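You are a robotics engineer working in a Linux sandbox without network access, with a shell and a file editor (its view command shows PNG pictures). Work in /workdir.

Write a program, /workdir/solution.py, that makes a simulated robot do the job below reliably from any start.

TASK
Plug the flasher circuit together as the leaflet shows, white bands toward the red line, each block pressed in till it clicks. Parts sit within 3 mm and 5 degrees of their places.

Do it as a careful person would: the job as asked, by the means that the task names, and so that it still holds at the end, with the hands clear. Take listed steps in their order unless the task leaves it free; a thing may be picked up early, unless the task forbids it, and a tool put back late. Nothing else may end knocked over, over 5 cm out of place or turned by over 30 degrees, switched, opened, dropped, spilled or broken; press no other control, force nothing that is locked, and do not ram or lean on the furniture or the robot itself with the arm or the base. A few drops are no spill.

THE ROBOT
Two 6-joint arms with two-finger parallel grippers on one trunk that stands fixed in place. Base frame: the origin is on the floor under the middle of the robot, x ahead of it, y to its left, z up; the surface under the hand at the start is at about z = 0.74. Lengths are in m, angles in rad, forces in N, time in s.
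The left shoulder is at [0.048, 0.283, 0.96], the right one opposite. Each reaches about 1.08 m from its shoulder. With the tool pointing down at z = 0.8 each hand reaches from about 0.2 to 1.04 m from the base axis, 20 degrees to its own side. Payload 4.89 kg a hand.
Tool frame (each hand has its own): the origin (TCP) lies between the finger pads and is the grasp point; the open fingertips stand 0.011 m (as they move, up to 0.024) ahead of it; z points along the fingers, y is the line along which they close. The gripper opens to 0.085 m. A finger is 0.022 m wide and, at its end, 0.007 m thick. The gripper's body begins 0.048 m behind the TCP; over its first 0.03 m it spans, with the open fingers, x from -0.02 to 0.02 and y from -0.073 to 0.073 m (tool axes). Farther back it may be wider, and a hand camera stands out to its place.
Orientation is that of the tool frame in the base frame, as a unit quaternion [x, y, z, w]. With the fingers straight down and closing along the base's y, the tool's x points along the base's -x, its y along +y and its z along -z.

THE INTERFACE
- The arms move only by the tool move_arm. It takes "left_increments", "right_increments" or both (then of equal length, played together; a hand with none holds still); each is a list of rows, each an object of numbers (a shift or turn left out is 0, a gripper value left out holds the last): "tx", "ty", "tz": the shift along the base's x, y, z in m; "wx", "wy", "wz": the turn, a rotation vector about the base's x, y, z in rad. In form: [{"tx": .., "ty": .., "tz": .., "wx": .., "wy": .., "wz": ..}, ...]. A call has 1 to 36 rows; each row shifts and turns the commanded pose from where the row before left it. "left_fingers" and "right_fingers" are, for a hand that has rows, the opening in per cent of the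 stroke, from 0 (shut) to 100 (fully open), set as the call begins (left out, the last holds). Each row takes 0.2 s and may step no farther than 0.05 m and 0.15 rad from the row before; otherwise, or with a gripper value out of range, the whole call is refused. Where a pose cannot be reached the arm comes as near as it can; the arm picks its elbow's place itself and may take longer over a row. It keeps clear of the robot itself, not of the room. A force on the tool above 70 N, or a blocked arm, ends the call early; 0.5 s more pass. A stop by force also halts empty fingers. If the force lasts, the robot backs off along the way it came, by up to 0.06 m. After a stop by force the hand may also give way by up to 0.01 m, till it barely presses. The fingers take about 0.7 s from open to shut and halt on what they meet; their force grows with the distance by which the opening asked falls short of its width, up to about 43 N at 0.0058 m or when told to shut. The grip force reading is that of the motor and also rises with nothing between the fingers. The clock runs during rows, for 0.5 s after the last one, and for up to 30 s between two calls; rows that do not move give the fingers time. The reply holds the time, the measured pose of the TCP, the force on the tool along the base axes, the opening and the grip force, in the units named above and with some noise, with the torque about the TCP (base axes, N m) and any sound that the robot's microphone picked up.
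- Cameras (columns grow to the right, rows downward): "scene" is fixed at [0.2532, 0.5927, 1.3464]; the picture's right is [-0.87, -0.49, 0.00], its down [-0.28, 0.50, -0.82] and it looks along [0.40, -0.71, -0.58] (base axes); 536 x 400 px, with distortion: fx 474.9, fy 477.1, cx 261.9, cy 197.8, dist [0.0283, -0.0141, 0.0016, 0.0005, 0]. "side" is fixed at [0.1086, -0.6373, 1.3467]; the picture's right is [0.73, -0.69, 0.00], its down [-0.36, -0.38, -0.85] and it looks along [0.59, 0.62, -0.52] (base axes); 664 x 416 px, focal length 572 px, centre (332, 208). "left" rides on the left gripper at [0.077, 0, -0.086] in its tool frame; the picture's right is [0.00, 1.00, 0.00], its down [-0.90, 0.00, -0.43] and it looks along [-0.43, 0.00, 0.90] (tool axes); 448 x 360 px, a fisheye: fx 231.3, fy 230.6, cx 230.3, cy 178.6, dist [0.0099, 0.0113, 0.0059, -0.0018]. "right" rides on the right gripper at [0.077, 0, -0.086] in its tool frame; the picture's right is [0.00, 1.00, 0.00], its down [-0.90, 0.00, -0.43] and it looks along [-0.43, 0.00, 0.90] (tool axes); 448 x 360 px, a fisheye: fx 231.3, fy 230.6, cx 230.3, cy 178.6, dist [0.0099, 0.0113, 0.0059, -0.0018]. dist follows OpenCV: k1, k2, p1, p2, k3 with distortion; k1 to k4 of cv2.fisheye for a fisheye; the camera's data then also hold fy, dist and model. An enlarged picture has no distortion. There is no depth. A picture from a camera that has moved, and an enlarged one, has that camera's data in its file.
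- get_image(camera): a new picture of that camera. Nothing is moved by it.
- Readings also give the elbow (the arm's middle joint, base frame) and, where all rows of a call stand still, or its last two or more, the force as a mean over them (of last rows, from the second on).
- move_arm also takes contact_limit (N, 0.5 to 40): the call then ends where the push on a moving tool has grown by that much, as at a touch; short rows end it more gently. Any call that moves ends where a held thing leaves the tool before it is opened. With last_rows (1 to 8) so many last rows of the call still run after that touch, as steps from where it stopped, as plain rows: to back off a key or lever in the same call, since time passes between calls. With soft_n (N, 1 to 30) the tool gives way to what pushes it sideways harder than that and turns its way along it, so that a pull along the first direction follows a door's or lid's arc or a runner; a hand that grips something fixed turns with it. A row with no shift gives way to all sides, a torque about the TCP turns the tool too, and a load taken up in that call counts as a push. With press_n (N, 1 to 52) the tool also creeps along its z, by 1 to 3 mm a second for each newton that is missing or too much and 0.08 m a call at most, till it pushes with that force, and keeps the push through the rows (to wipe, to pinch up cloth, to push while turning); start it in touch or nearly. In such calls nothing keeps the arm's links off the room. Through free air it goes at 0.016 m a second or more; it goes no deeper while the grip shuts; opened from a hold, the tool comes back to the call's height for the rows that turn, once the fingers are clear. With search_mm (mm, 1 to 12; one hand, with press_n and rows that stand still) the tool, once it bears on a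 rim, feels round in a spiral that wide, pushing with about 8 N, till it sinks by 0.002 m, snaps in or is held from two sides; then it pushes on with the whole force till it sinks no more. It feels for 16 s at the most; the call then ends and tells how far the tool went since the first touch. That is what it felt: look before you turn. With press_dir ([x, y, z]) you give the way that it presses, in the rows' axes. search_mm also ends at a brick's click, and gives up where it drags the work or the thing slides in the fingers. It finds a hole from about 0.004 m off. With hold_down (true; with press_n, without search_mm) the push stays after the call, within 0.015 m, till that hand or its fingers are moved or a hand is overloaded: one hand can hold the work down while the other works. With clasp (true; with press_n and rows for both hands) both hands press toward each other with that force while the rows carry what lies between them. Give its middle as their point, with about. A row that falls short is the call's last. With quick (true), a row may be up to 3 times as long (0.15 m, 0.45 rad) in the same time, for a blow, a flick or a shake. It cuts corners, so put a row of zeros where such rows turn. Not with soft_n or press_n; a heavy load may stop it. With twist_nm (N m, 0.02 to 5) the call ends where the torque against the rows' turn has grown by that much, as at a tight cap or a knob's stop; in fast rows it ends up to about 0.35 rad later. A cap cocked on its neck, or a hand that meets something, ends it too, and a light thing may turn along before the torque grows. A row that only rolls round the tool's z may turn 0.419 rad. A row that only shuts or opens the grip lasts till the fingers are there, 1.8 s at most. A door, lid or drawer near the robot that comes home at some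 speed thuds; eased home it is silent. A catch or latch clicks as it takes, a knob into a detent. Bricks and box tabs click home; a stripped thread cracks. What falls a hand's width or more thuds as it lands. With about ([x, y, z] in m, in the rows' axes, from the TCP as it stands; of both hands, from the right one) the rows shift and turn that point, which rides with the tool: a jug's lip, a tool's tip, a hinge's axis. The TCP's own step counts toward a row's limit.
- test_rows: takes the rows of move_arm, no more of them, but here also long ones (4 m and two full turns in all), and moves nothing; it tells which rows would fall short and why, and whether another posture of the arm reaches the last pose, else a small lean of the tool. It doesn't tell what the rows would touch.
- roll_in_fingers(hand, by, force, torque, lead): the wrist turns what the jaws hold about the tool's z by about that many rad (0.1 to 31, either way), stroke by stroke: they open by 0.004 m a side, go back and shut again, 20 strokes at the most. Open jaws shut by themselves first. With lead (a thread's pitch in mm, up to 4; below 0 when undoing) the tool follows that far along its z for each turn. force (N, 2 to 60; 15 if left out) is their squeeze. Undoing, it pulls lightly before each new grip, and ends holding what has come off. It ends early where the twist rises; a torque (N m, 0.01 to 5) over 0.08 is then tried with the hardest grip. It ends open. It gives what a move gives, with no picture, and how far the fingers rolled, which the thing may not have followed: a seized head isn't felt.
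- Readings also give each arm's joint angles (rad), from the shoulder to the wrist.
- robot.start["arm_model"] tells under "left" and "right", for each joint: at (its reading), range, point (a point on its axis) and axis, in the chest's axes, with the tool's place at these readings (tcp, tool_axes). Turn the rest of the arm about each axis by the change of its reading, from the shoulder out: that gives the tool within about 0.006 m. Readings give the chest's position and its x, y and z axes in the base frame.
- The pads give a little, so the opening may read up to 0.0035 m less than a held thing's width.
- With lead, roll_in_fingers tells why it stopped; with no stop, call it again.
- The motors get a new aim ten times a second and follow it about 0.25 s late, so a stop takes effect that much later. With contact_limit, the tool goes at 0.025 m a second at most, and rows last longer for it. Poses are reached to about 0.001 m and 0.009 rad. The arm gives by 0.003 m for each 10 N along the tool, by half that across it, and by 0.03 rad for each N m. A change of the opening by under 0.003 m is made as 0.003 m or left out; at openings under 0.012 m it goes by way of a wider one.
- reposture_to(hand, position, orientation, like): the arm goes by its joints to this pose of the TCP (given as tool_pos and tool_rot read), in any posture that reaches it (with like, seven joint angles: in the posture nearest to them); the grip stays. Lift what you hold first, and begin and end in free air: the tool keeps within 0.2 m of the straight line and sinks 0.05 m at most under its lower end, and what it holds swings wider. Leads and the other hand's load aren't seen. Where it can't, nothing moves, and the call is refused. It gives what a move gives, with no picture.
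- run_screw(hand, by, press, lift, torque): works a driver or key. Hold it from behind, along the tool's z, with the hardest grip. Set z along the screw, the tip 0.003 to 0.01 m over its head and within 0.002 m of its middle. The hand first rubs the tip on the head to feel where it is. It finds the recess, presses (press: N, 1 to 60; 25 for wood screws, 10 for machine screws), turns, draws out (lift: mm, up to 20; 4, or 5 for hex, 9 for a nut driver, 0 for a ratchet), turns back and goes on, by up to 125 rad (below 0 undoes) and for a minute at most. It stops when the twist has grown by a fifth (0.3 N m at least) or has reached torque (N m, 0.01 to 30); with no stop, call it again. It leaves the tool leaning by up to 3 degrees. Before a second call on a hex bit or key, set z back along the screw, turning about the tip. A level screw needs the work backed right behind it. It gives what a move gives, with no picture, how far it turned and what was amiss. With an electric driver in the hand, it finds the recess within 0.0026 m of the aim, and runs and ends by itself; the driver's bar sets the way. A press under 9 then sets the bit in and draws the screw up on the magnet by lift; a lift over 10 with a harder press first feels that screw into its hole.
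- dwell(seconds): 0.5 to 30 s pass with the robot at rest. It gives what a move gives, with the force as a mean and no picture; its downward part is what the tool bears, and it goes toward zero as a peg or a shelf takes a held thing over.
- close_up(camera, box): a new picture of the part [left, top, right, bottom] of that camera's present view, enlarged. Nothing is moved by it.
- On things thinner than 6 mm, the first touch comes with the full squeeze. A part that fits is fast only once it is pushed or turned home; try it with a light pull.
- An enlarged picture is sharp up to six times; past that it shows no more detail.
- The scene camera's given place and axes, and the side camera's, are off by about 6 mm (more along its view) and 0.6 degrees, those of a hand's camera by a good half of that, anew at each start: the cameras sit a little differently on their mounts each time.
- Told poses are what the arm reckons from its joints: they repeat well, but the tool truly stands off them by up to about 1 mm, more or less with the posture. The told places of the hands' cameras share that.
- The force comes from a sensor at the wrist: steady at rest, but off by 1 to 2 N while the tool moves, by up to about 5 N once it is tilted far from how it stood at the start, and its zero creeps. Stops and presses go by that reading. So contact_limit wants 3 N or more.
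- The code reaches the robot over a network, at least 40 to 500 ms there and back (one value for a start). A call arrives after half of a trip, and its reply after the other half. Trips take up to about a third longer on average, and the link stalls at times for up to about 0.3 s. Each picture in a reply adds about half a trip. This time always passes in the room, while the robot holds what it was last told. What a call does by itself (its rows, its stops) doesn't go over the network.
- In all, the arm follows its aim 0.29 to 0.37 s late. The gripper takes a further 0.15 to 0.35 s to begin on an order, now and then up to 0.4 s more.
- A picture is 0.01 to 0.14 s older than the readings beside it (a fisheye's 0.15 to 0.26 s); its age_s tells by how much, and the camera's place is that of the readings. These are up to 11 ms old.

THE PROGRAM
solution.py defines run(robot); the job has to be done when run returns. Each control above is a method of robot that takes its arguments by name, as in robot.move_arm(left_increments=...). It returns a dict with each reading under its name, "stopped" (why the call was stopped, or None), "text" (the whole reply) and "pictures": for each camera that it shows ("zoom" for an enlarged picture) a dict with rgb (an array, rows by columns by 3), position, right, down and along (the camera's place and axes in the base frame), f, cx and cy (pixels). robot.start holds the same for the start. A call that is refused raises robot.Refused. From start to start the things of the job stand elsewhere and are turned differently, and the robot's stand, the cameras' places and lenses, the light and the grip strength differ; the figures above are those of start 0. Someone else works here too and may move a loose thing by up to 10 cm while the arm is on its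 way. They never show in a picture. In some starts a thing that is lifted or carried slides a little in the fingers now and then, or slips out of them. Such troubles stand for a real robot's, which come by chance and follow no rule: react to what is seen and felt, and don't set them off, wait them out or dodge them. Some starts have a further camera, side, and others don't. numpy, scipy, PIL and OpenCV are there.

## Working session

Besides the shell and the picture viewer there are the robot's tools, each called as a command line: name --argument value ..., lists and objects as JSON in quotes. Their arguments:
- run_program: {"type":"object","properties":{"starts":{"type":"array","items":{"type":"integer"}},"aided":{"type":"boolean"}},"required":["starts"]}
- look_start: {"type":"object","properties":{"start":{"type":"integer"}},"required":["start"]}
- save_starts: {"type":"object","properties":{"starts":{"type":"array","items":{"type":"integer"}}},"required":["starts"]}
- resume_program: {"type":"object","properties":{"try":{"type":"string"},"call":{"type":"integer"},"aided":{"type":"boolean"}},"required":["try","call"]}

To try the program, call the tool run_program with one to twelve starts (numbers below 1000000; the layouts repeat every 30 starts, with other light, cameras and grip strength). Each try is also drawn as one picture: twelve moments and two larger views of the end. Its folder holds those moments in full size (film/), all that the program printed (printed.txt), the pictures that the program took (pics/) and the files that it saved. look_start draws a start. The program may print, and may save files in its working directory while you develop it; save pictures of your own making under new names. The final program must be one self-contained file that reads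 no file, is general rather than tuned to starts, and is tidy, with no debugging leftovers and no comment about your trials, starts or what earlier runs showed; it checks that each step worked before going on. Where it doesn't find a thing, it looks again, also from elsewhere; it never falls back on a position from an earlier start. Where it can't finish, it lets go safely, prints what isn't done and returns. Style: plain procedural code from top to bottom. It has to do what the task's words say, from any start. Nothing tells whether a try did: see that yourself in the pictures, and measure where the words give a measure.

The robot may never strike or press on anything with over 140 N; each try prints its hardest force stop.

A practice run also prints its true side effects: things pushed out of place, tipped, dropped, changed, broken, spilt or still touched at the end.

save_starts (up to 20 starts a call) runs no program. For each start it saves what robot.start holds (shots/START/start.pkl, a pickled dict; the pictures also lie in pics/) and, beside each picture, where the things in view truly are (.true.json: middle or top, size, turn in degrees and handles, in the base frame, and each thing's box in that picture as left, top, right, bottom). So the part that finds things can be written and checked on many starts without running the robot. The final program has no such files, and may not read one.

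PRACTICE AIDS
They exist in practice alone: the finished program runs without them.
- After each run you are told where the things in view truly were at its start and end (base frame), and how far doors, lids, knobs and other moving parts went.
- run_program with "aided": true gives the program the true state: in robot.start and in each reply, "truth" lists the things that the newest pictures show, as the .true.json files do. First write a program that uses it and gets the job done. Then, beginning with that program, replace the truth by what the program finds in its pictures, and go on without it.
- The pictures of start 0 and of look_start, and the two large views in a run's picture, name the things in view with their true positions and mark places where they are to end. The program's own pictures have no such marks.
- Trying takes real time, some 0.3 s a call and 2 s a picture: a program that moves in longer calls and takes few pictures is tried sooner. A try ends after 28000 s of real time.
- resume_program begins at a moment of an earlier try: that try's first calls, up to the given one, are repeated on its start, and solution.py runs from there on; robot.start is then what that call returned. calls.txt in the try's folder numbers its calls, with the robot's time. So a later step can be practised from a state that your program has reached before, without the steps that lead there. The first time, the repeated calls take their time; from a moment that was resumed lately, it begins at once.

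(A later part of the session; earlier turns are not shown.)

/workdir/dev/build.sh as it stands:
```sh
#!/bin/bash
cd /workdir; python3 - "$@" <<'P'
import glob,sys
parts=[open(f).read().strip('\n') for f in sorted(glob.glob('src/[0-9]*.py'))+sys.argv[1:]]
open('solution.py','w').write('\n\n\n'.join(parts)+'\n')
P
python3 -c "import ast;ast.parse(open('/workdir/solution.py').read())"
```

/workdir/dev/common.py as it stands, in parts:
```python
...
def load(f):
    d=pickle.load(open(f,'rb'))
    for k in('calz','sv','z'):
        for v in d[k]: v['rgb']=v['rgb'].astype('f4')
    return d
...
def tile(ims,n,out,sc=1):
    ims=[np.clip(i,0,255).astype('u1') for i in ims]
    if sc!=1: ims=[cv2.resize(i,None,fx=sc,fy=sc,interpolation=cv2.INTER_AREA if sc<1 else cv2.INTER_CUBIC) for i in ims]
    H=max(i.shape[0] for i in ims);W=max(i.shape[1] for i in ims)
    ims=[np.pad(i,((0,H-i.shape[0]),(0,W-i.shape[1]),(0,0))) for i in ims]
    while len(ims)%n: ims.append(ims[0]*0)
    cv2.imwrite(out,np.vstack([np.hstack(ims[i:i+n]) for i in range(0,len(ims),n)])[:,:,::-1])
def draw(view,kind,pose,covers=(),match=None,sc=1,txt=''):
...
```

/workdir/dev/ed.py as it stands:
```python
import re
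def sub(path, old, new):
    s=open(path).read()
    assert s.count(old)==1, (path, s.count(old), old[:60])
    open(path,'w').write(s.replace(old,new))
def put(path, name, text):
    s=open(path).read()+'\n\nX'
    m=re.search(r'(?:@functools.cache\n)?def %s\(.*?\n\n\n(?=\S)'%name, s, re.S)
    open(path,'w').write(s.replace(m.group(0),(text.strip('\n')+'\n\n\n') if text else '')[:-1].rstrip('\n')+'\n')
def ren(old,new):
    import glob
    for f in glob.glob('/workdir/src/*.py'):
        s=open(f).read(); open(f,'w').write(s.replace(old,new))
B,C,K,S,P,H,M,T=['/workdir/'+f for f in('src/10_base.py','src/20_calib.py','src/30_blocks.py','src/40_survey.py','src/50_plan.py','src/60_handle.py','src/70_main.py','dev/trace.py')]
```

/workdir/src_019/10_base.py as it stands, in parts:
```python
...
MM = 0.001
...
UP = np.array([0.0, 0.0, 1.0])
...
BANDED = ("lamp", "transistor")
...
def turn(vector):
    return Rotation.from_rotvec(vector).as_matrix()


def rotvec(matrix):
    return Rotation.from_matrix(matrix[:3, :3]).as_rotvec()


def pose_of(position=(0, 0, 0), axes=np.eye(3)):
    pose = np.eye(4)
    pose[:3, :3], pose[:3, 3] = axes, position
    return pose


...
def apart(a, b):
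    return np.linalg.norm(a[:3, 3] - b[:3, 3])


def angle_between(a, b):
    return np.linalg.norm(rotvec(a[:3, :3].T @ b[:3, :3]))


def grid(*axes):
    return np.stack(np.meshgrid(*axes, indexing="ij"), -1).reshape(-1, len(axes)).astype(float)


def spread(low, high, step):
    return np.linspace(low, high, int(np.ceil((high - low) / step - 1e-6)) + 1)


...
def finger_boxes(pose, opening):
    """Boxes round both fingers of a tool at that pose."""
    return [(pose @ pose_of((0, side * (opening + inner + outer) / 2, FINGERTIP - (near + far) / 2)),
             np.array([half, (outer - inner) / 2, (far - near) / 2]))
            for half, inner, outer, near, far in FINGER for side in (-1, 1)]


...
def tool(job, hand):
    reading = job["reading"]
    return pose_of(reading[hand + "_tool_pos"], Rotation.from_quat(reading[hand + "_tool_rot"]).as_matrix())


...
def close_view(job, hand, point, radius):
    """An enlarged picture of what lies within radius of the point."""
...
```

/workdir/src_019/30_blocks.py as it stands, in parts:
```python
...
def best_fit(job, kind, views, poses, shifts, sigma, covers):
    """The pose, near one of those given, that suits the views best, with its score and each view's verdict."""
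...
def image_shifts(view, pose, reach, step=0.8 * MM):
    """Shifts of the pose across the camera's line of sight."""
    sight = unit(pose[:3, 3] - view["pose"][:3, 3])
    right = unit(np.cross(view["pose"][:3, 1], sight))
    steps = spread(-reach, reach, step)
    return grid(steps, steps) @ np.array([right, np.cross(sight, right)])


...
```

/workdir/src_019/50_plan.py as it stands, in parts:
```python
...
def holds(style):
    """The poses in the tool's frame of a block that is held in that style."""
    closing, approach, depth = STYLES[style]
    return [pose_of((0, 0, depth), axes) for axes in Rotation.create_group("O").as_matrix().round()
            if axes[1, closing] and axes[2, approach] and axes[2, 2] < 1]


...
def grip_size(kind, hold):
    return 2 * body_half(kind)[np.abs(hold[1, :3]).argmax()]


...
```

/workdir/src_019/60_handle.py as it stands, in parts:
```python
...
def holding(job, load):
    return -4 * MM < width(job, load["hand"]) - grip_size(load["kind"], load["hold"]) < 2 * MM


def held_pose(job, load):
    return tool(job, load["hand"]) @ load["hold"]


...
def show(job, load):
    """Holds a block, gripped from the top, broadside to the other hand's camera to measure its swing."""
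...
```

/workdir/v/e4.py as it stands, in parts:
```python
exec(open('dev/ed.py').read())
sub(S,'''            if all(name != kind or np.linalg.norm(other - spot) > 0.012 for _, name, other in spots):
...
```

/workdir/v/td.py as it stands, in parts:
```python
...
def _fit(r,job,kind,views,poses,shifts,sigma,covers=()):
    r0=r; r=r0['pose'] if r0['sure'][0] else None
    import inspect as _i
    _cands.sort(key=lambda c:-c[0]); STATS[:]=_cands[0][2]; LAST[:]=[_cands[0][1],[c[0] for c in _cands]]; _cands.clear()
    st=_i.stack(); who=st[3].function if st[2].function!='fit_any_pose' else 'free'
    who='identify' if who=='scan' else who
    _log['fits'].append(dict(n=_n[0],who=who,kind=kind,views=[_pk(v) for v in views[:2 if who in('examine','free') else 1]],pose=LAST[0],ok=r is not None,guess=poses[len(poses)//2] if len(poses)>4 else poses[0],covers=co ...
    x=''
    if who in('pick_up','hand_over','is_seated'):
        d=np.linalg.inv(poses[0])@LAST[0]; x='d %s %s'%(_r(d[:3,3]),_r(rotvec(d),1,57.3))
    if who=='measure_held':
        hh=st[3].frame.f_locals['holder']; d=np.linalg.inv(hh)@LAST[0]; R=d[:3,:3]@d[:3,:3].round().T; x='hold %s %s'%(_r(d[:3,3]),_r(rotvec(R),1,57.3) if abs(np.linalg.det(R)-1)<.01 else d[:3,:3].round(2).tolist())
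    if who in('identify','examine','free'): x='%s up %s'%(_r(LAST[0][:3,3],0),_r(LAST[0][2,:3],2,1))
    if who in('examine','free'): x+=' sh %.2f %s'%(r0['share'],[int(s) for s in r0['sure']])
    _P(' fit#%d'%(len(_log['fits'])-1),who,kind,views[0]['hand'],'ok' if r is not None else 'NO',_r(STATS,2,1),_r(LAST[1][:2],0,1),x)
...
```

View /workdir/runs/019_start107/film.png

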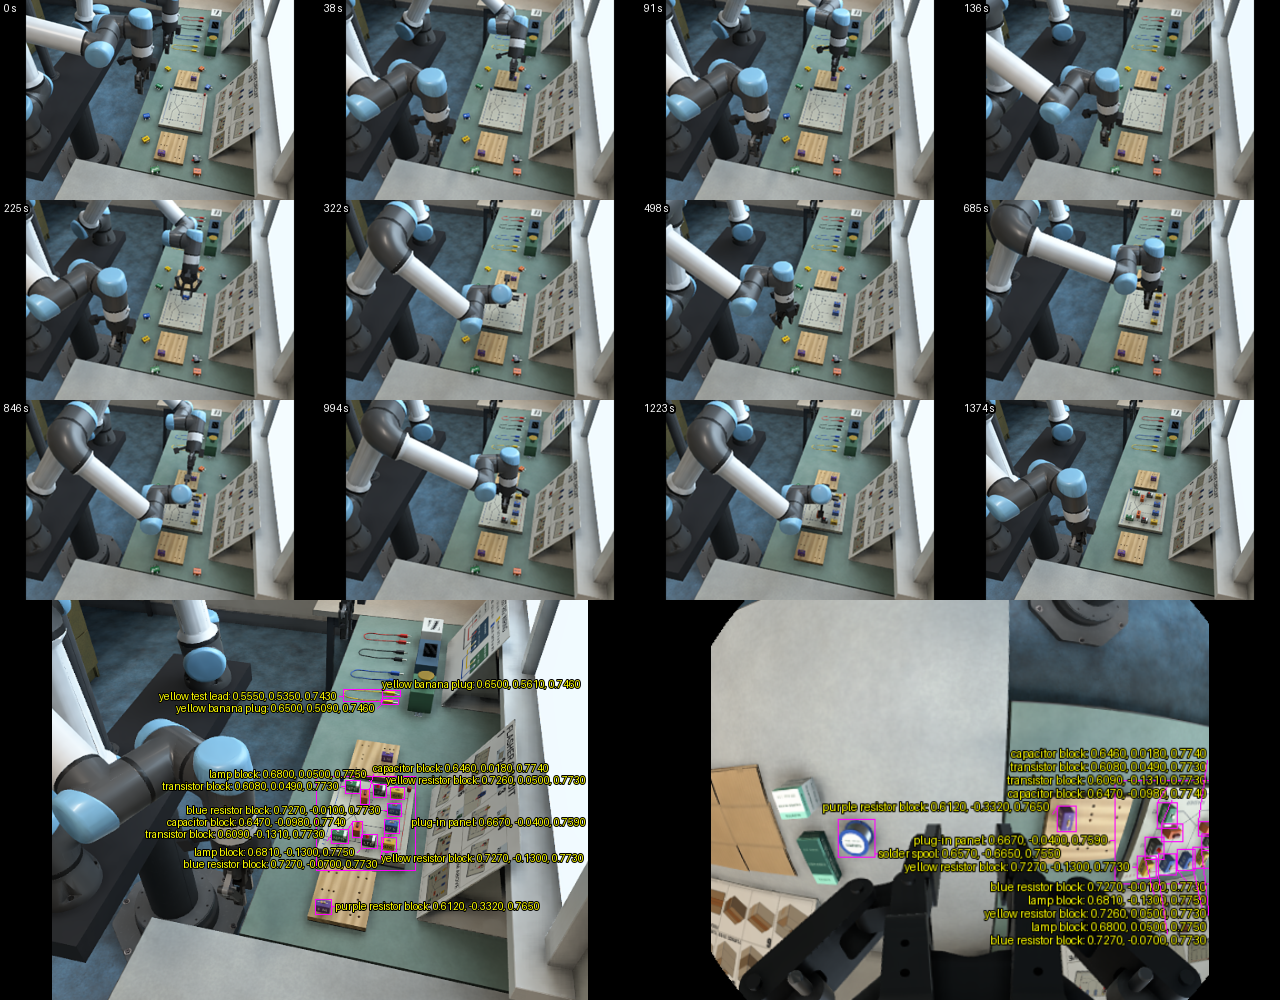

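```bash
cd /workdir && awk -F'[][ ]' '$2>88 && $2<150' runs/019_start107/trace.txt | cut -c1-170; sed -n '110,117p' runs/019_start107/calls.txt | cut -c1-260; awk -F'[][ ]' '$2>238 && $2<280' runs/019_start98/trace.txt | cut -c1-170;  sed -n '249,256p' runs/019_start98/calls.txt | cut -c1-200; cat dev/show.py
```

```text
[94 180]  fit#16 measure_held blue left ok [34.43, 36.23, 0.64, 0.85, -1.0] [34.0, 32.0] hold [-0.6, 1.1, 18.4] [0.0, 19.9, 0.0]
[98 186]  fit#17 measure_held blue left ok [38.24, 33.69, 0.85, 0.88, 0.49] [38.0, 38.0] hold [0.5, 1.7, 18.5] [0.0, -20.9, -0.0]
[102 192]  fit#18 measure_held blue left ok [32.72, 37.13, 0.65, 0.78, -1.0] [33.0, 32.0] hold [0.0, 1.1, 17.4] [-0.0, 21.4, 0.0]
[106 199]  fit#19 measure_held blue left ok [34.62, 38.85, 0.69, 0.78, -1.0] [35.0, 29.0] hold [-0.5, 1.4, 18.3] [-0.0, 19.5, 0.0]
[110 206]  fit#20 hand_over blue right ok [15.15, 25.69, 0.58, 0.62, -1.0] [15.0] d [1.8, 4.6, -0.5] [-0.0, -0.0, -0.0]
[114 215] CLOSE_ON False [0.032, 0.0304] [[-0.8, 0.1, -0.2], [-0.4, 2.0, 0.5]]
[116 220] HAND_OVER False [0.032, 0.0304] [[-0.3, 0.5, -0.2], [0.1, 0.0, -0.2]]
[120 225]  fit#21 measure_held blue left ok [38.81, 33.6, 0.85, 0.89, 0.5] [39.0, 36.0] hold [0.4, 1.7, 18.6] [0.0, -21.0, 0.0]
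[124 231]  fit#22 measure_held blue left ok [34.0, 37.72, 0.66, 0.81, -1.0] [34.0, 32.0] hold [-0.0, 1.1, 17.5] [-0.0, 21.6, 0.0]
[128 238]  fit#23 measure_held blue left ok [35.04, 39.11, 0.69, 0.78, -1.0] [35.0, 26.0] hold [-0.6, 1.4, 18.4] [0.0, 19.4, 0.0]
[135 249]  fit#24 hand_over blue right ok [15.59, 26.89, 0.57, 0.63, -1.0] [16.0] d [1.1, 5.0, -0.4] [0.0, -0.0, 0.1]
[139 257] CLOSE_ON False [0.032, 0.0304] [[-0.1, 0.5, -0.2], [-0.1, 1.5, 1.0]]
[141 262] HAND_OVER False [0.032, 0.0304] [[-0.4, 0.2, -0.5], [-0.2, 0.1, 0.2]]
[145 272]   move left {'contact_limit': 3.0} [0.5909, -0.0419, 0.7963] [-0.3, -0.2, 0.7] 0.032 heard None stopped in row 2 (left hand): the force on the tool changed by a
[147 276] PUT_DOWN None [0.042, 0.0304] [[-0.1, -0.1, -1.3], [0.2, -0.1, 0.0]]
110 206.7 s close_up
111 210.2 s move_arm
112 211.6 s move_arm
113 213.3 s move_arm
114 214.9 s move_arm
115 216.6 s move_arm
116 220.2 s move_arm
117 221.8 s move_arm
[239 491]  fit#44 measure_held yellow right ok [39.38, 34.86, 0.88, 0.93, 0.26] [39.0, 36.0] hold [-0.0, 1.2, 19.3] [0.0, -15.9, -0.0]
[243 498]  fit#45 measure_held yellow right ok [39.41, 34.15, 0.86, 0.97, 0.25] [39.0, 35.0] hold [-0.2, 1.1, 19.6] [0.0, -15.1, -0.0]
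[249 510]  fit#46 hand_over yellow left ok [16.92, 27.43, 0.56, 0.69, -1.0] [17.0] d [-1.0, -0.2, -0.3] [-0.0, -0.0, 0.0]
[253 519] CLOSE_ON False [0.0299, 0.032] [[2.1, -1.2, 0.2], [-1.7, 1.5, 0.0]]
[255 524] HAND_OVER False [0.0299, 0.032] [[0.8, 1.0, -0.5], [-1.5, 1.6, -0.1]]
[258 528]  fit#47 measure_held yellow right ok [41.65, 37.53, 0.76, 0.98, 0.4] [42.0, 40.0] hold [-1.9, 1.2, 21.1] [0.0, 1.8, -0.0]
[262 534]  fit#48 measure_held yellow right ok [41.63, 40.71, 0.62, 1.0, 0.49] [42.0, 37.0] hold [-2.3, 0.7, 21.8] [0.0, -2.1, -0.0]
[269 547]  fit#49 hand_over yellow left ok [31.94, 42.6, 0.92, 0.59, -1.0] [32.0] d [-0.0, -1.0, -0.5] [0.0, 0.0, 0.1]
[274 556]  fit#50 measure_held yellow right ok [33.26, 33.36, 0.98, 1.0, 0.55] [33.0, 7.0] hold [1.6, 1.0, 16.3] [-0.0, -0.2, 0.0]
[279 569]  fit#51 measure_held yellow left ok [38.1, 46.53, 0.66, 0.81, -1.0] [38.0] hold [1.6, -0.1, 16.7] [0.0, -0.2, 0.0]
249 509.9 s close_up
250 513.7 s move_arm
251 515.3 s move_arm
252 516.8 s move_arm
253 518.6 s move_arm
254 520.5 s move_arm
255 523.9 s move_arm
256 525.6 s move_arm
import sys; exec(open('/workdir/dev/common.py').read())
L=pickle.load(open(sys.argv[1]+'/log.pkl','rb'))
ims=[]
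for i in map(int,sys.argv[4:]):
    f=L['fits'][i]; v=dict(f['views'][0]); v['rgb']=v['rgb'].astype('f4')
    ims.append(draw(v,f['kind'],f['pose'],f['covers'],txt='#%d %s %s'%(i,f['who'],f['ok'])))
tile(ims,int(sys.argv[2]),'/workdir/v/show.png',float(sys.argv[3]))
```

```bash
cd /workdir && python3 dev/show.py runs/019_start107 6 0.5 16 17 18 19 20 32 && cp v/show.png v/s1.png && python3 dev/show.py runs/019_start98 6 0.5 44 45 46 47 48 49 && python3 -c "
import cv2,numpy as np
a,b=cv2.imread('v/s1.png'),cv2.imread('v/show.png'); w=max(a.shape[1],b.shape[1]); print(a.shape,b.shape)
cv2.imwrite('v/a.png',np.vstack([np.pad(x,((0,0),(0,w-x.shape[1]),(0,0))) for x in(a,b)]))"
```

```text
(224, 1344, 3) (224, 1344, 3)
```

View /workdir/v/a.png

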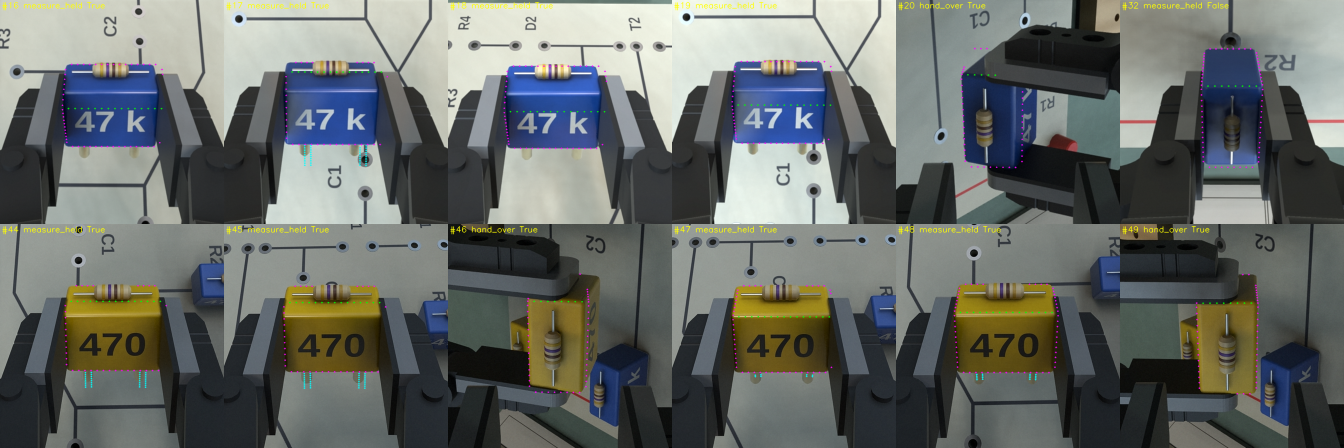

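```bash
cd /workdir && cat > dev/t39.py <<'E'
exec(open('dev/common.py').read())
ims=[]
for run,i in(('019_start107',16),('019_start98',44),('019_start98',48)):
    L=pickle.load(open(f'runs/{run}/log.pkl','rb')); f=L['fits'][i]; v=dict(f['views'][0]); v['rgb']=v['rgb'].astype('f4')
    h=np.linalg.inv(v['tool'])@f['pose']; sq=min(holds('ends'),key=lambda o:-np.trace(o.T@h))
    print(L['job']['calibration'][v['hand']]['mount'][:3,3], v['f'])
    ims.append(draw(v,f['kind'],v['tool']@sq,()))
tile(ims,3,'v/a.png',1)
E
python3 dev/t39.py; grep -h "measure_held" runs/019*/trace.txt | grep -v NO | sed 's/.*hold //' | tr -d '[],' | awk '{printf "%d ",$5}' | fold -w 200
```

```text
[ 0.0758 -0.003  -0.0856] 747.1
[ 0.0816  0.0008 -0.0869] 766.9
[ 0.0816  0.0008 -0.0869] 797.0
2 0 0 0 0 1 0 0 0 0 3 0 0 0 0 2 1 1 1 0 0 0 0 0 6 0 0 0 1 0 0 0 3 0 0 0 3 0 0 0 0 0 0 0 0 -3 0 0 0 -3 -1 -1 -1 2 0 0 0 2 -1 -1 -1 -1 -5 0 0 0 0 0 0 0 0 0 2 0 0 0 3 0 0 0 1 0 0 0 2 0 0 0 0 0 1 0 0 0 2 
0 0 0 1 0 0 0 0 0 0 0 0 0 0 0 0 0 2 0 0 0 1 0 0 0 0 2 0 0 0 0 0 0 0 0 0 0 0 1 0 0 0 0 0 0 0 2 0 0 0 -1 0 0 0 0 0 0 0 0 2 0 0 0 0 2 0 0 0 0 3 0 0 0 2 0 0 0 0 1 0 0 0 19 -20 21 19 -21 21 19 0 0 0 0 0 0 
0 0 0 0 2 0 0 0 0 2 0 0 0 0 0 0 0 0 0 0 0 0 0 0 0 0 3 0 0 0 2 0 0 0 1 0 0 0 0 2 0 0 0 0 -1 0 0 0 1 1 1 2 0 0 0 2 0 0 0 0 0 0 0 2 0 0 0 1 0 0 0 0 0 0 0 0 0 0 0 -1 1 1 1 1 2 0 0 0 2 0 0 0 2 0 0 0 0 0 0 
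0 0 0 0 0 3 0 0 0 0 2 0 0 0 0 0 0 0 0 0 0 0 0 2 0 0 0 0 0 0 0 -5 0 0 0 3 0 0 0 0 0 0 0 2 0 0 0 1 0 0 0 1 0 0 0 0 0 0 0 0 0 0 0 0 1 0 0 0 0 3 0 0 0 0 2 0 0 0 0 1 0 0 0 0 0 0 0 3 0 0 0 -3 0 0 0 3 0 0 0 
0 0 0 0 0 0 0 0 0 0 1 0 0 0 0 2 0 0 0 0 0 0 0 0 2 0 0 0 -5 0 0 0 0 0 1 1 1 2 0 0 0 3 0 0 0 0 0 0 0 1 0 0 0 1 0 3 0 0 0 2 0 0 0 0 0 -15 2 1 0 0 0 0 -3 0 0 0 0 0 0 0 3 0 0 0 2 0 0 0 2 0 0 0 0 0 0 0 0 0 
0 0 0 0 0 0 0 3 0 0 0 4 0 0 0 -2 0 0 0 0 -15 -15 1 -2 0 0 0 2 0 0 0 0 0 0 0 0 2 0 0 0 1 0 0 0 0 0 0 0 0 2 0 0 0 
```

View /workdir/v/a.png

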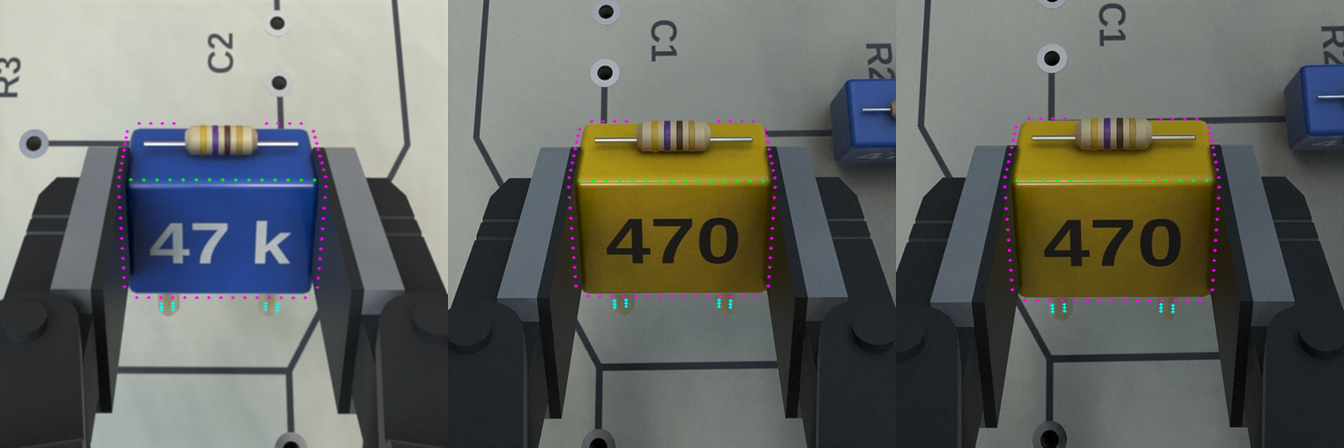

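```bash
cd /workdir && cat > dev/t40.py <<'E'
exec(open('dev/common.py').read())
out=[]
for d in sorted(glob.glob('runs/01[1-9]_start*/log.pkl')):
    L=pickle.load(open(d,'rb')); J={'white':L['job']['white']}
    for i,f in enumerate(L['fits']):
        if f['who']!='measure_held' or f['views'][0]['fingers']: continue
        v=f['views'][0]; h=np.linalg.inv(v['tool'])@f['pose']
        if abs(h[1,0])<0.9: continue
        sq=max(holds('ends'),key=lambda o:np.trace(o[:3,:3].T@h[:3,:3])); sw=rotvec(h[:3,:3]@sq[:3,:3].T)[1]*57.3
        nxt=L['fits'][i+1] if i+1<len(L['fits']) and L['fits'][i+1]['who']=='hand_over' else None
        out.append(dict(run=d[5:-8],i=i,f=f,job=J,h=h,sq=sq,sw=sw,nxt=nxt))
pickle.dump(out,open('v/ends.pkl','wb'))
big=[o for o in out if abs(o['sw'])>7]
print(len(out),len(big)); ims=[]; seen=set()
for o in big:
    if (o['run'],o['i']-1) in seen or (o['run'],o['i']-2) in seen: seen.add((o['run'],o['i'])); continue
    seen.add((o['run'],o['i'])); v=dict(o['f']['views'][0]); v['rgb']=v['rgb'].astype('f4')
    ims.append(cv2.resize(draw(v,o['f']['kind'],o['f']['pose'],())[60:-60,80:-80],(192,220))); cv2.putText(ims[-1],'%s %d %.0f'%(o['run'].replace('_start','/'),o['i'],o['sw']),(2,14),0,0.5,(255,0,0),1,cv2.LINE_AA)
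print(len(ims)); tile(ims[:35],7,'v/a.png')
E
python3 dev/t40.py
```

```text
565 20
9
```

View /workdir/v/a.png

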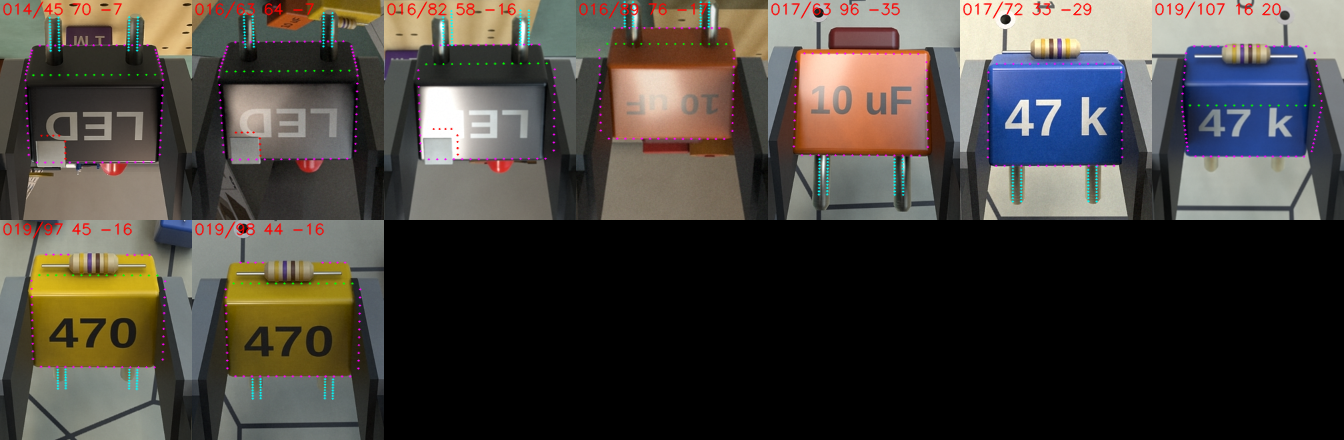

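```bash
cd /workdir && cat > dev/t41.py <<'E'
exec(open('dev/common.py').read())
from multiprocessing import Pool
cv2.setNumThreads(1)
O=pickle.load(open('v/ends.pkl','rb'))
O=[o for k,o in enumerate(O) if abs(o['sw'])>7 or k%5==0]
def one(o):
    v=dict(o['f']['views'][0]); v['rgb']=v['rgb'].astype('f4'); kind=o['f']['kind']; T=v['tool']; sq=o['sq']; res=[]
    for extra,sy in((2*MM,3*MM),(-4*MM,0.7*MM)):
        cov=finger_boxes(T,grip_size(kind,sq)+extra); s3=np.where(np.abs(sq[1,:3])>0.7,sy,3*MM)
        sigma=np.r_[s3,np.where(np.abs(sq[1,:3])>0.7,0.1,0.003)]
        shifts=image_shifts(v,T@sq,12*MM)
        if sy<2*MM: shifts=shifts[np.abs(shifts@T[:3,1])<1.3*MM]
        for sws in([0],spread(-0.6,0.6,0.06)):
            poses=[T@pose_of(sq[:3,3],turn((0,s,0))@sq[:3,:3]) for s in sws]
            r=best_fit(o['job'],kind,[v],poses,shifts,lambda _:sigma,cov); h=np.linalg.inv(T)@r['pose']
            res+=[r['score'],rotvec(h[:3,:3]@sq[:3,:3].T)[1]*57.3,r['sure'][0],h[1,3]*1e3]
    return res
with Pool(2) as P: R=np.array(P.map(one,O,4),float)
pickle.dump(R,open('v/t41.pkl','wb'))
for o,r in zip(O,R):
    if abs(o['sw'])>7 or abs(r[13])>5 or not r[10]: print(o['run'],o['i'],o['f']['kind'][:4],'old %.0f'%o['sw'],'| %.0f %.0f %d  %.0f %.0f %d | %.0f %.0f %d  %.0f %.0f %d'%tuple(np.delete(r,[3,7,11,15])))
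n=np.array([abs(o['sw'])<7 for o in O])
for k in range(4): print(np.percentile(R[n,4*k],[0,10,50]).round(),R[n,4*k+1].mean().round(1),R[n,4*k+1].std().round(1),R[n,4*k+2].mean(),R[n,4*k+3].std().round(2))
E
time python3 dev/t41.py
```

```text
014_start39 16 blue old 1 | 55 1 1  55 1 1 | 43 1 1  43 12 1
014_start45 70 lamp old -7 | 77 2 1  77 -7 1 | 63 2 1  64 -8 1
015_start32 34 yell old 3 | 50 3 1  50 3 1 | 34 3 1  32 29 1
015_start37 73 capa old 1 | 44 1 1  44 1 1 | 32 -0 0  41 -3 1
016_start63 64 lamp old -7 | 66 3 1  77 -7 1 | 67 1 1  67 1 1
016_start82 58 lamp old -16 | 50 2 1  56 -16 1 | 51 2 1  56 -16 1
016_start89 23 blue old 4 | 47 1 1  49 4 1 | 35 1 1  37 -16 1
016_start89 76 capa old -17 | 43 2 1  45 -17 1 | 48 1 1  48 1 1
017_start63 96 capa old -35 | 42 0 1  75 -32 1 | 38 0 0  67 -35 1
017_start63 97 capa old -35 | 58 -0 1  85 -35 1 | 46 -0 0  78 -35 1
017_start72 33 blue old -29 | 38 -1 1  66 -29 1 | 27 0 0  50 -30 1
017_start72 34 blue old -16 | 36 -1 1  59 -16 1 | 25 0 0  45 -18 1
017_start72 35 blue old -33 | 38 -1 1  59 -16 1 | 27 -0 1  45 -16 1
017_start72 36 blue old -16 | 37 -1 1  60 -16 1 | 25 0 0  44 -17 1
019_start107 16 blue old 20 | 31 -0 1  34 20 1 | 18 0 0  30 33 1
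019_start107 17 blue old -21 | 31 1 1  38 -21 1 | 21 1 0  35 -21 1
019_start107 18 blue old 21 | 29 0 1  33 21 1 | 20 1 1  31 33 1
019_start107 19 blue old 20 | 31 2 1  38 -21 1 | 21 1 0  26 22 1
019_start107 21 blue old -21 | 32 1 1  39 -21 1 | 22 1 0  36 -21 1
019_start107 22 blue old 22 | 28 0 1  33 21 1 | 24 -0 1  27 22 1
019_start107 23 blue old 19 | 30 1 1  34 21 1 | 20 1 0  28 20 1
019_start97 45 yell old -16 | 36 2 1  37 -16 1 | 28 3 1  38 17 1
019_start98 44 yell old -16 | 34 4 1  39 -16 1 | 30 4 1  32 -16 1
019_start98 45 yell old -15 | 33 3 1  40 -16 1 | 27 3 1  29 -18 1
019_start98 66 lamp old 0 | 61 0 1  61 0 1 | 55 0 1  56 -14 1
[44. 54. 67.] 1.5 1.1 1.0 0.34
[44. 54. 67.] 1.4 2.0 1.0 0.35
[32. 38. 54.] 1.6 1.0 0.9906542056074766 0.47
[32. 38. 54.] 1.5 3.9 1.0 0.44
real	0m47.691s
user	1m27.656s
sys	0m3.478s
```

```bash
cd /workdir && cat > v/e5.py <<'E'
exec(open('dev/ed.py').read())
put(H,'measure_held','''
def fit_held(job, load, view, holder, covers):
    """Fits a held block to a view, given the pose of the tool that holds it."""
    kind, hold, own = load["kind"], load["hold"], view["hand"] == load["hand"]

    def fit(turns, shifts, sigma):
        flips = (0, np.pi) if kind in BANDED else (0,)
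        poses = [holder @ pose_of(hold[:3, 3] * [1, 0, 1], axes @ turn(UP * flip)) for axes in turns for flip in flips]
        return best_fit(job, kind, [view], poses, shifts, lambda _: sigma, covers)

    if own and load["style"] == "top":
        # Seen end on, the block shows only its place between the pads and how far it has slid out.
        shifts = grid([0], [0], spread(-8 * MM, 16 * MM, 0.4 * MM)) @ holder[:3, :3].T
        return fit([hold[:3, :3]], shifts, np.r_[0.2 * MM, 0.5 * MM, 3 * MM, np.full(3, 0.003)])
    square = min(holds(load["style"]), key=lambda other: angle_between(other, hold))[:3, :3]
    shifts = image_shifts(view, holder @ hold, 12 * MM)
    sigma = np.r_[np.full(3, 3 * MM), np.where(np.abs(square[1]) > 0.7, 0.1, 0.003)]
    swung = fit([turn((0, swing, 0)) @ square for swing in spread(-0.6, 0.6, 0.06)], shifts, sigma)
    # The holder's own camera tells a swing between the pads poorly, so there it has to be plain.
    steady = fit([hold[:3, :3]], shifts, sigma) if own else swung
    return steady if steady["sure"][0] and steady["score"] > swung["score"] - 14 else swung


def measure_held(job, load, viewer):
    """Measures with the viewer's camera how a block sits in the hand; returns whether it was seen there."""
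    hand, hold = load["hand"], load["hold"]
    if not holding(job, load):
        return False
    view, holder = close_view(job, viewer, held_pose(job, load)[:3, 3], 0.035), tool(job, hand)
    if viewer == hand:
        holder, view["fingers"] = view["tool"], []
    fit = fit_held(job, load, view, holder, finger_boxes(holder, grip_size(load["kind"], hold) + 2 * MM))
    measured = np.linalg.inv(holder) @ fit["pose"]
    if fit["sure"][0]:
        load["hold"] = measured
    return fit["sure"][0] or fit["share"] > 0.35 and apart(measured, hold) < 1.5 * MM and angle_between(measured, hold) < 0.05
''')
sub(T,"    who='identify' if who=='scan' else who\n","    who={'scan':'identify','fit_held':'measure_held'}.get(who,who)\n")
E
python3 v/e5.py; grep "lamp\|survey\|DOUBT" runs/019_start107/trace.txt | grep -v "measure_held\|hand_over\|is_seated" | cut -c1-190 | head -20
```

```text
[48 94]  fit#4 identify lamp left NO [17.66, 32.37, 0.33, 0.97, 0.01] [18.0, 10.0] [887.0, 74.0, 757.0] up [-1.0, 0.0, -0.0]
[68 124]  fit#11 identify lamp right ok [113.6, 55.06, 0.66, 0.99, 0.97] [114.0, 37.0] [763.0, -312.0, 749.0] up [-0.0, -1.0, -0.0]
[76 136] survey ['blue', 'blue', 'capacitor', 'capacitor', 'lamp', 'purple', 'purple', 'transistor', 'transistor', 'yellow', 'yellow'] 2 11 0.447 ('815.0, -92.0, 741.0', 0.0)
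[364 667]  fit#63 identify lamp left NO [16.24, 30.04, 0.27, 0.52, 0.3] [16.0, 14.0] [891.0, 86.0, 750.0] up [0.0, 1.0, 0.0]
[383 696] survey ['capacitor', 'capacitor', 'lamp', 'purple', 'purple', 'transistor', 'transistor'] 2 7 0.447 ('815.0, -96.0, 741.0', 0.0)
[391 716]  fit#64 identify lamp left NO [11.26, 36.53, 0.33, 0.0, 0.01] [11.0, 10.0] [901.0, -144.0, 757.0] up [1.0, 0.0, -0.0]
[392 716]  fit#65 identify lamp left NO [9.3, 17.47, 0.17, 0.73, 0.68] [9.0, 5.0] [875.0, -65.0, 750.0] up [0.0, 1.0, 0.0]
[395 721]  fit#66 identify lamp left NO [20.27, 32.35, 0.36, 0.97, 0.02] [20.0, 16.0] [886.0, 55.0, 757.0] up [-1.0, 0.0, 0.0]
[408 737]  fit#69 identify lamp left ok [97.46, 50.11, 0.56, 1.0, 0.92] [97.0, 38.0] [846.0, 281.0, 749.0] up [0.0, -1.0, 0.0]
[417 753]  fit#70 identify lamp right NO [7.37, 16.39, 0.18, 0.64, 0.43] [7.0, 5.0] [877.0, -112.0, 757.0] up [-1.0, -0.0, -0.0]
[418 753]  fit#71 identify lamp right NO [11.96, 32.27, 0.3, 0.34, 0.52] [12.0, 8.0] [892.0, -189.0, 757.0] up [1.0, -0.0, -0.0]
[419 753]  fit#72 identify lamp right NO [9.39, 11.91, 0.15, 0.88, -1.0] [9.0, 9.0] [877.0, -56.0, 750.0] up [-0.0, 1.0, 0.0]
[422 760]  fit#73 identify lamp right NO [9.76, 10.76, 0.23, 0.44, 0.82] [10.0, 7.0] [884.0, -245.0, 757.0] up [1.0, 0.0, 0.0]
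[434 779] survey ['capacitor', 'capacitor', 'lamp', 'lamp', 'purple', 'purple', 'transistor', 'transistor'] 2 8 0.447 ('817.0, -92.0, 741.0', 0.0)
[439 808]  fit#76 examine lamp right ok [74.48, 45.1, 0.7, 1.0, 0.93] [179.0, 46.0] [762.0, -312.0, 749.0] up [-0.0, -1.0, 0.0] sh 0.70 [1, 1]
[440 808] GRASP ('lamp', 'right', 'ends', [0.0, 0.0, 18.5], 44.0)
[444 818]  fit#77 pick_up lamp right ok [97.92, 91.89, 0.87, 0.99, 0.78] [167.0, 24.0] d [-0.1, 1.5, -0.9] [0.2, 0.4, 0.1]
[488 909]  fit#84 examine lamp left ok [62.94, 31.61, 0.46, 0.99, 0.8] [133.0, 30.0] [846.0, 281.0, 750.0] up [-0.0, -1.0, 0.0] sh 0.46 [1, 1]
[489 909] GRASP ('lamp', 'left', 'ends', [0.0, 0.0, 18.5], 44.0)
[495 925]  fit#85 pick_up lamp left ok [88.11, 58.52, 0.69, 1.0, 0.95] [165.0, 64.0] d [-0.6, 1.8, 1.1] [-0.0, 1.3, -0.0]
```

```bash
cd /workdir && dev/build.sh && wc solution.py && awk 'length>120{print FILENAME":"FNR": "$0}' src/*.py
```

```text
 1606 10792 81831 solution.py
src/20_calib.py:53:     fits = [max((refine_panel(place_view(job, view), guess, 10 * MM) for guess in guesses), key=lambda fit: fit[1]) for view in views]
src/20_calib.py:60:         return np.concatenate([match["weights"] * line_errors(match, panel, dict(match["view"], pose=match["view"]["tool"] @ mount))
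src/30_blocks.py:20:     pins = pose_of((0, 0, -HALF_HEIGHT - PIN_LENGTH / 2)), np.array([PINS[kind][0] + PIN_RADIUS, PIN_RADIUS, PIN_LENGTH / 2])
src/30_blocks.py:70:     found, height = best_peaks(slope * np.hypot(blur * pixel, 0.15 * MM) / (profile.mean((1, 2)) + 20)[:, None], offsets)
src/30_blocks.py:129:             if not on_band and not (axis == 1 and abs(point[2]) < 6 * MM) and not (axis == 2 and abs(point[1]) < 4 * MM):
src/30_blocks.py:232:     shifts, depths = image_shifts(views[0], pose_of(spot), 14 * MM, 1.4 * MM), spread(-0.025, 0.025, MM)[:, None] * sight
src/40_survey.py:20:     blocks = [box for block in known_blocks(job) if block is not but for box in block_boxes(block["kind"], block["pose"])]
src/40_survey.py:34:     return block["pose"][2, 2] > 0.9 and any(box_distance(box, block["pose"][:3, 3]) < HALF_HEIGHT + 8 * MM for box in supports(job))
src/40_survey.py:100:             foot = origin @ pose_of((ahead[row + 2], aside[column] + (CARD_WIDTH + step) / 2, 0), turn((0, CARD_LEAN, 0)))
src/40_survey.py:106:     """Notes the table's front and a box for the sill, from where the top is lighter than the floor and greener than the wall."""
src/40_survey.py:107:     origin, ahead, depth = flat_pose(*job["panel"][:2, 3], job["table"], 0), spread(-0.36, 0.52, 4 * MM), round(TABLE_DEPTH / (4 * MM))
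src/40_survey.py:110:     edges = np.nansum(np.clip(steps[:-depth, :, 1], 0, 0.2) ** 2, 1) + np.nansum(np.clip(steps[depth:] @ [1, -1, 0], 0, 0.2) ** 2, 1)
src/40_survey.py:124:         for cell in np.argwhere((patch > 0.3) & (patch > 2.2 * around) & (patch == cv2.dilate(patch, np.ones((13, 13))))):
src/40_survey.py:130:             if spot[0] > job["front"] and unit(eye - spot)[2] > 0.8 and in_sight(view, spot + grid([-0.02, 0.02], [-0.02, 0.02], [0])).all()]
src/40_survey.py:148:     stances = [(turn((-np.pi / 2, 0, 0)), HALF_WIDTH), (turn((0, np.pi / 2, 0)), HALF_LENGTH[kind]), (np.eye(3), HALF_HEIGHT + PIN_LENGTH)]
src/40_survey.py:194:                 job["doubts"][kind] = [spot] + [other for other in job["doubts"][kind] if np.linalg.norm(other - spot) > 0.025]
src/40_survey.py:217:         if furniture_gap(job, to_base(pose, hand_points(STROKE))) > 5 * MM and solve_joints(job, hand, pose) is not None:
src/50_plan.py:65:         choices += [("odd", hold, 1 + 50 * hold[2, 3]) for hold in odd_holds(block["pose"], (0, -0.4, 0.4), (18.5 * MM, 23 * MM, 27 * MM))]
src/50_plan.py:73:         found += [{"kind": kind, "hand": hand, "style": style, "hold": hold, "opening": opening, "cost": cost + effort(hand, pose)}
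src/50_plan.py:109:     options = [(cost + seat[0], meeting, taken) for cost, meeting, _, taken in meetings(job, giver, [hold], holds("top"))
src/50_plan.py:157:     """A short, free shift of a block under the pressing fingers that leaves room to grasp it, else room round it; or None."""
src/50_plan.py:163:     for yaw in np.r_[yaw_and_tilt(press)[0] + np.arange(24) * np.pi / 12, yaw_of(job["panel"]) + np.arange(4) * np.pi / 2]:
src/50_plan.py:169:             gap, grip = max(((room(job, to_base(grip, points) + shift, boxes), shifted(grip, shift + (0.01, 0, 0))) for grip, points in grips),
src/60_handle.py:52:     return fit["sure"][0] or fit["share"] > 0.35 and apart(measured, hold) < 1.5 * MM and angle_between(measured, hold) < 0.05
src/60_handle.py:128:         if holding(job, load) and travel(job, hand, tool_for(meeting, load["hold"])) and travel(job, viewer, backed(tool_for(meeting, facing), 0.06)):
src/70_main.py:51:     if not any(find_panel(job, hands) and all(calibrate(job, hand) for hand in HANDS) for hands in (HANDS, HANDS[::-1], HANDS)):
```

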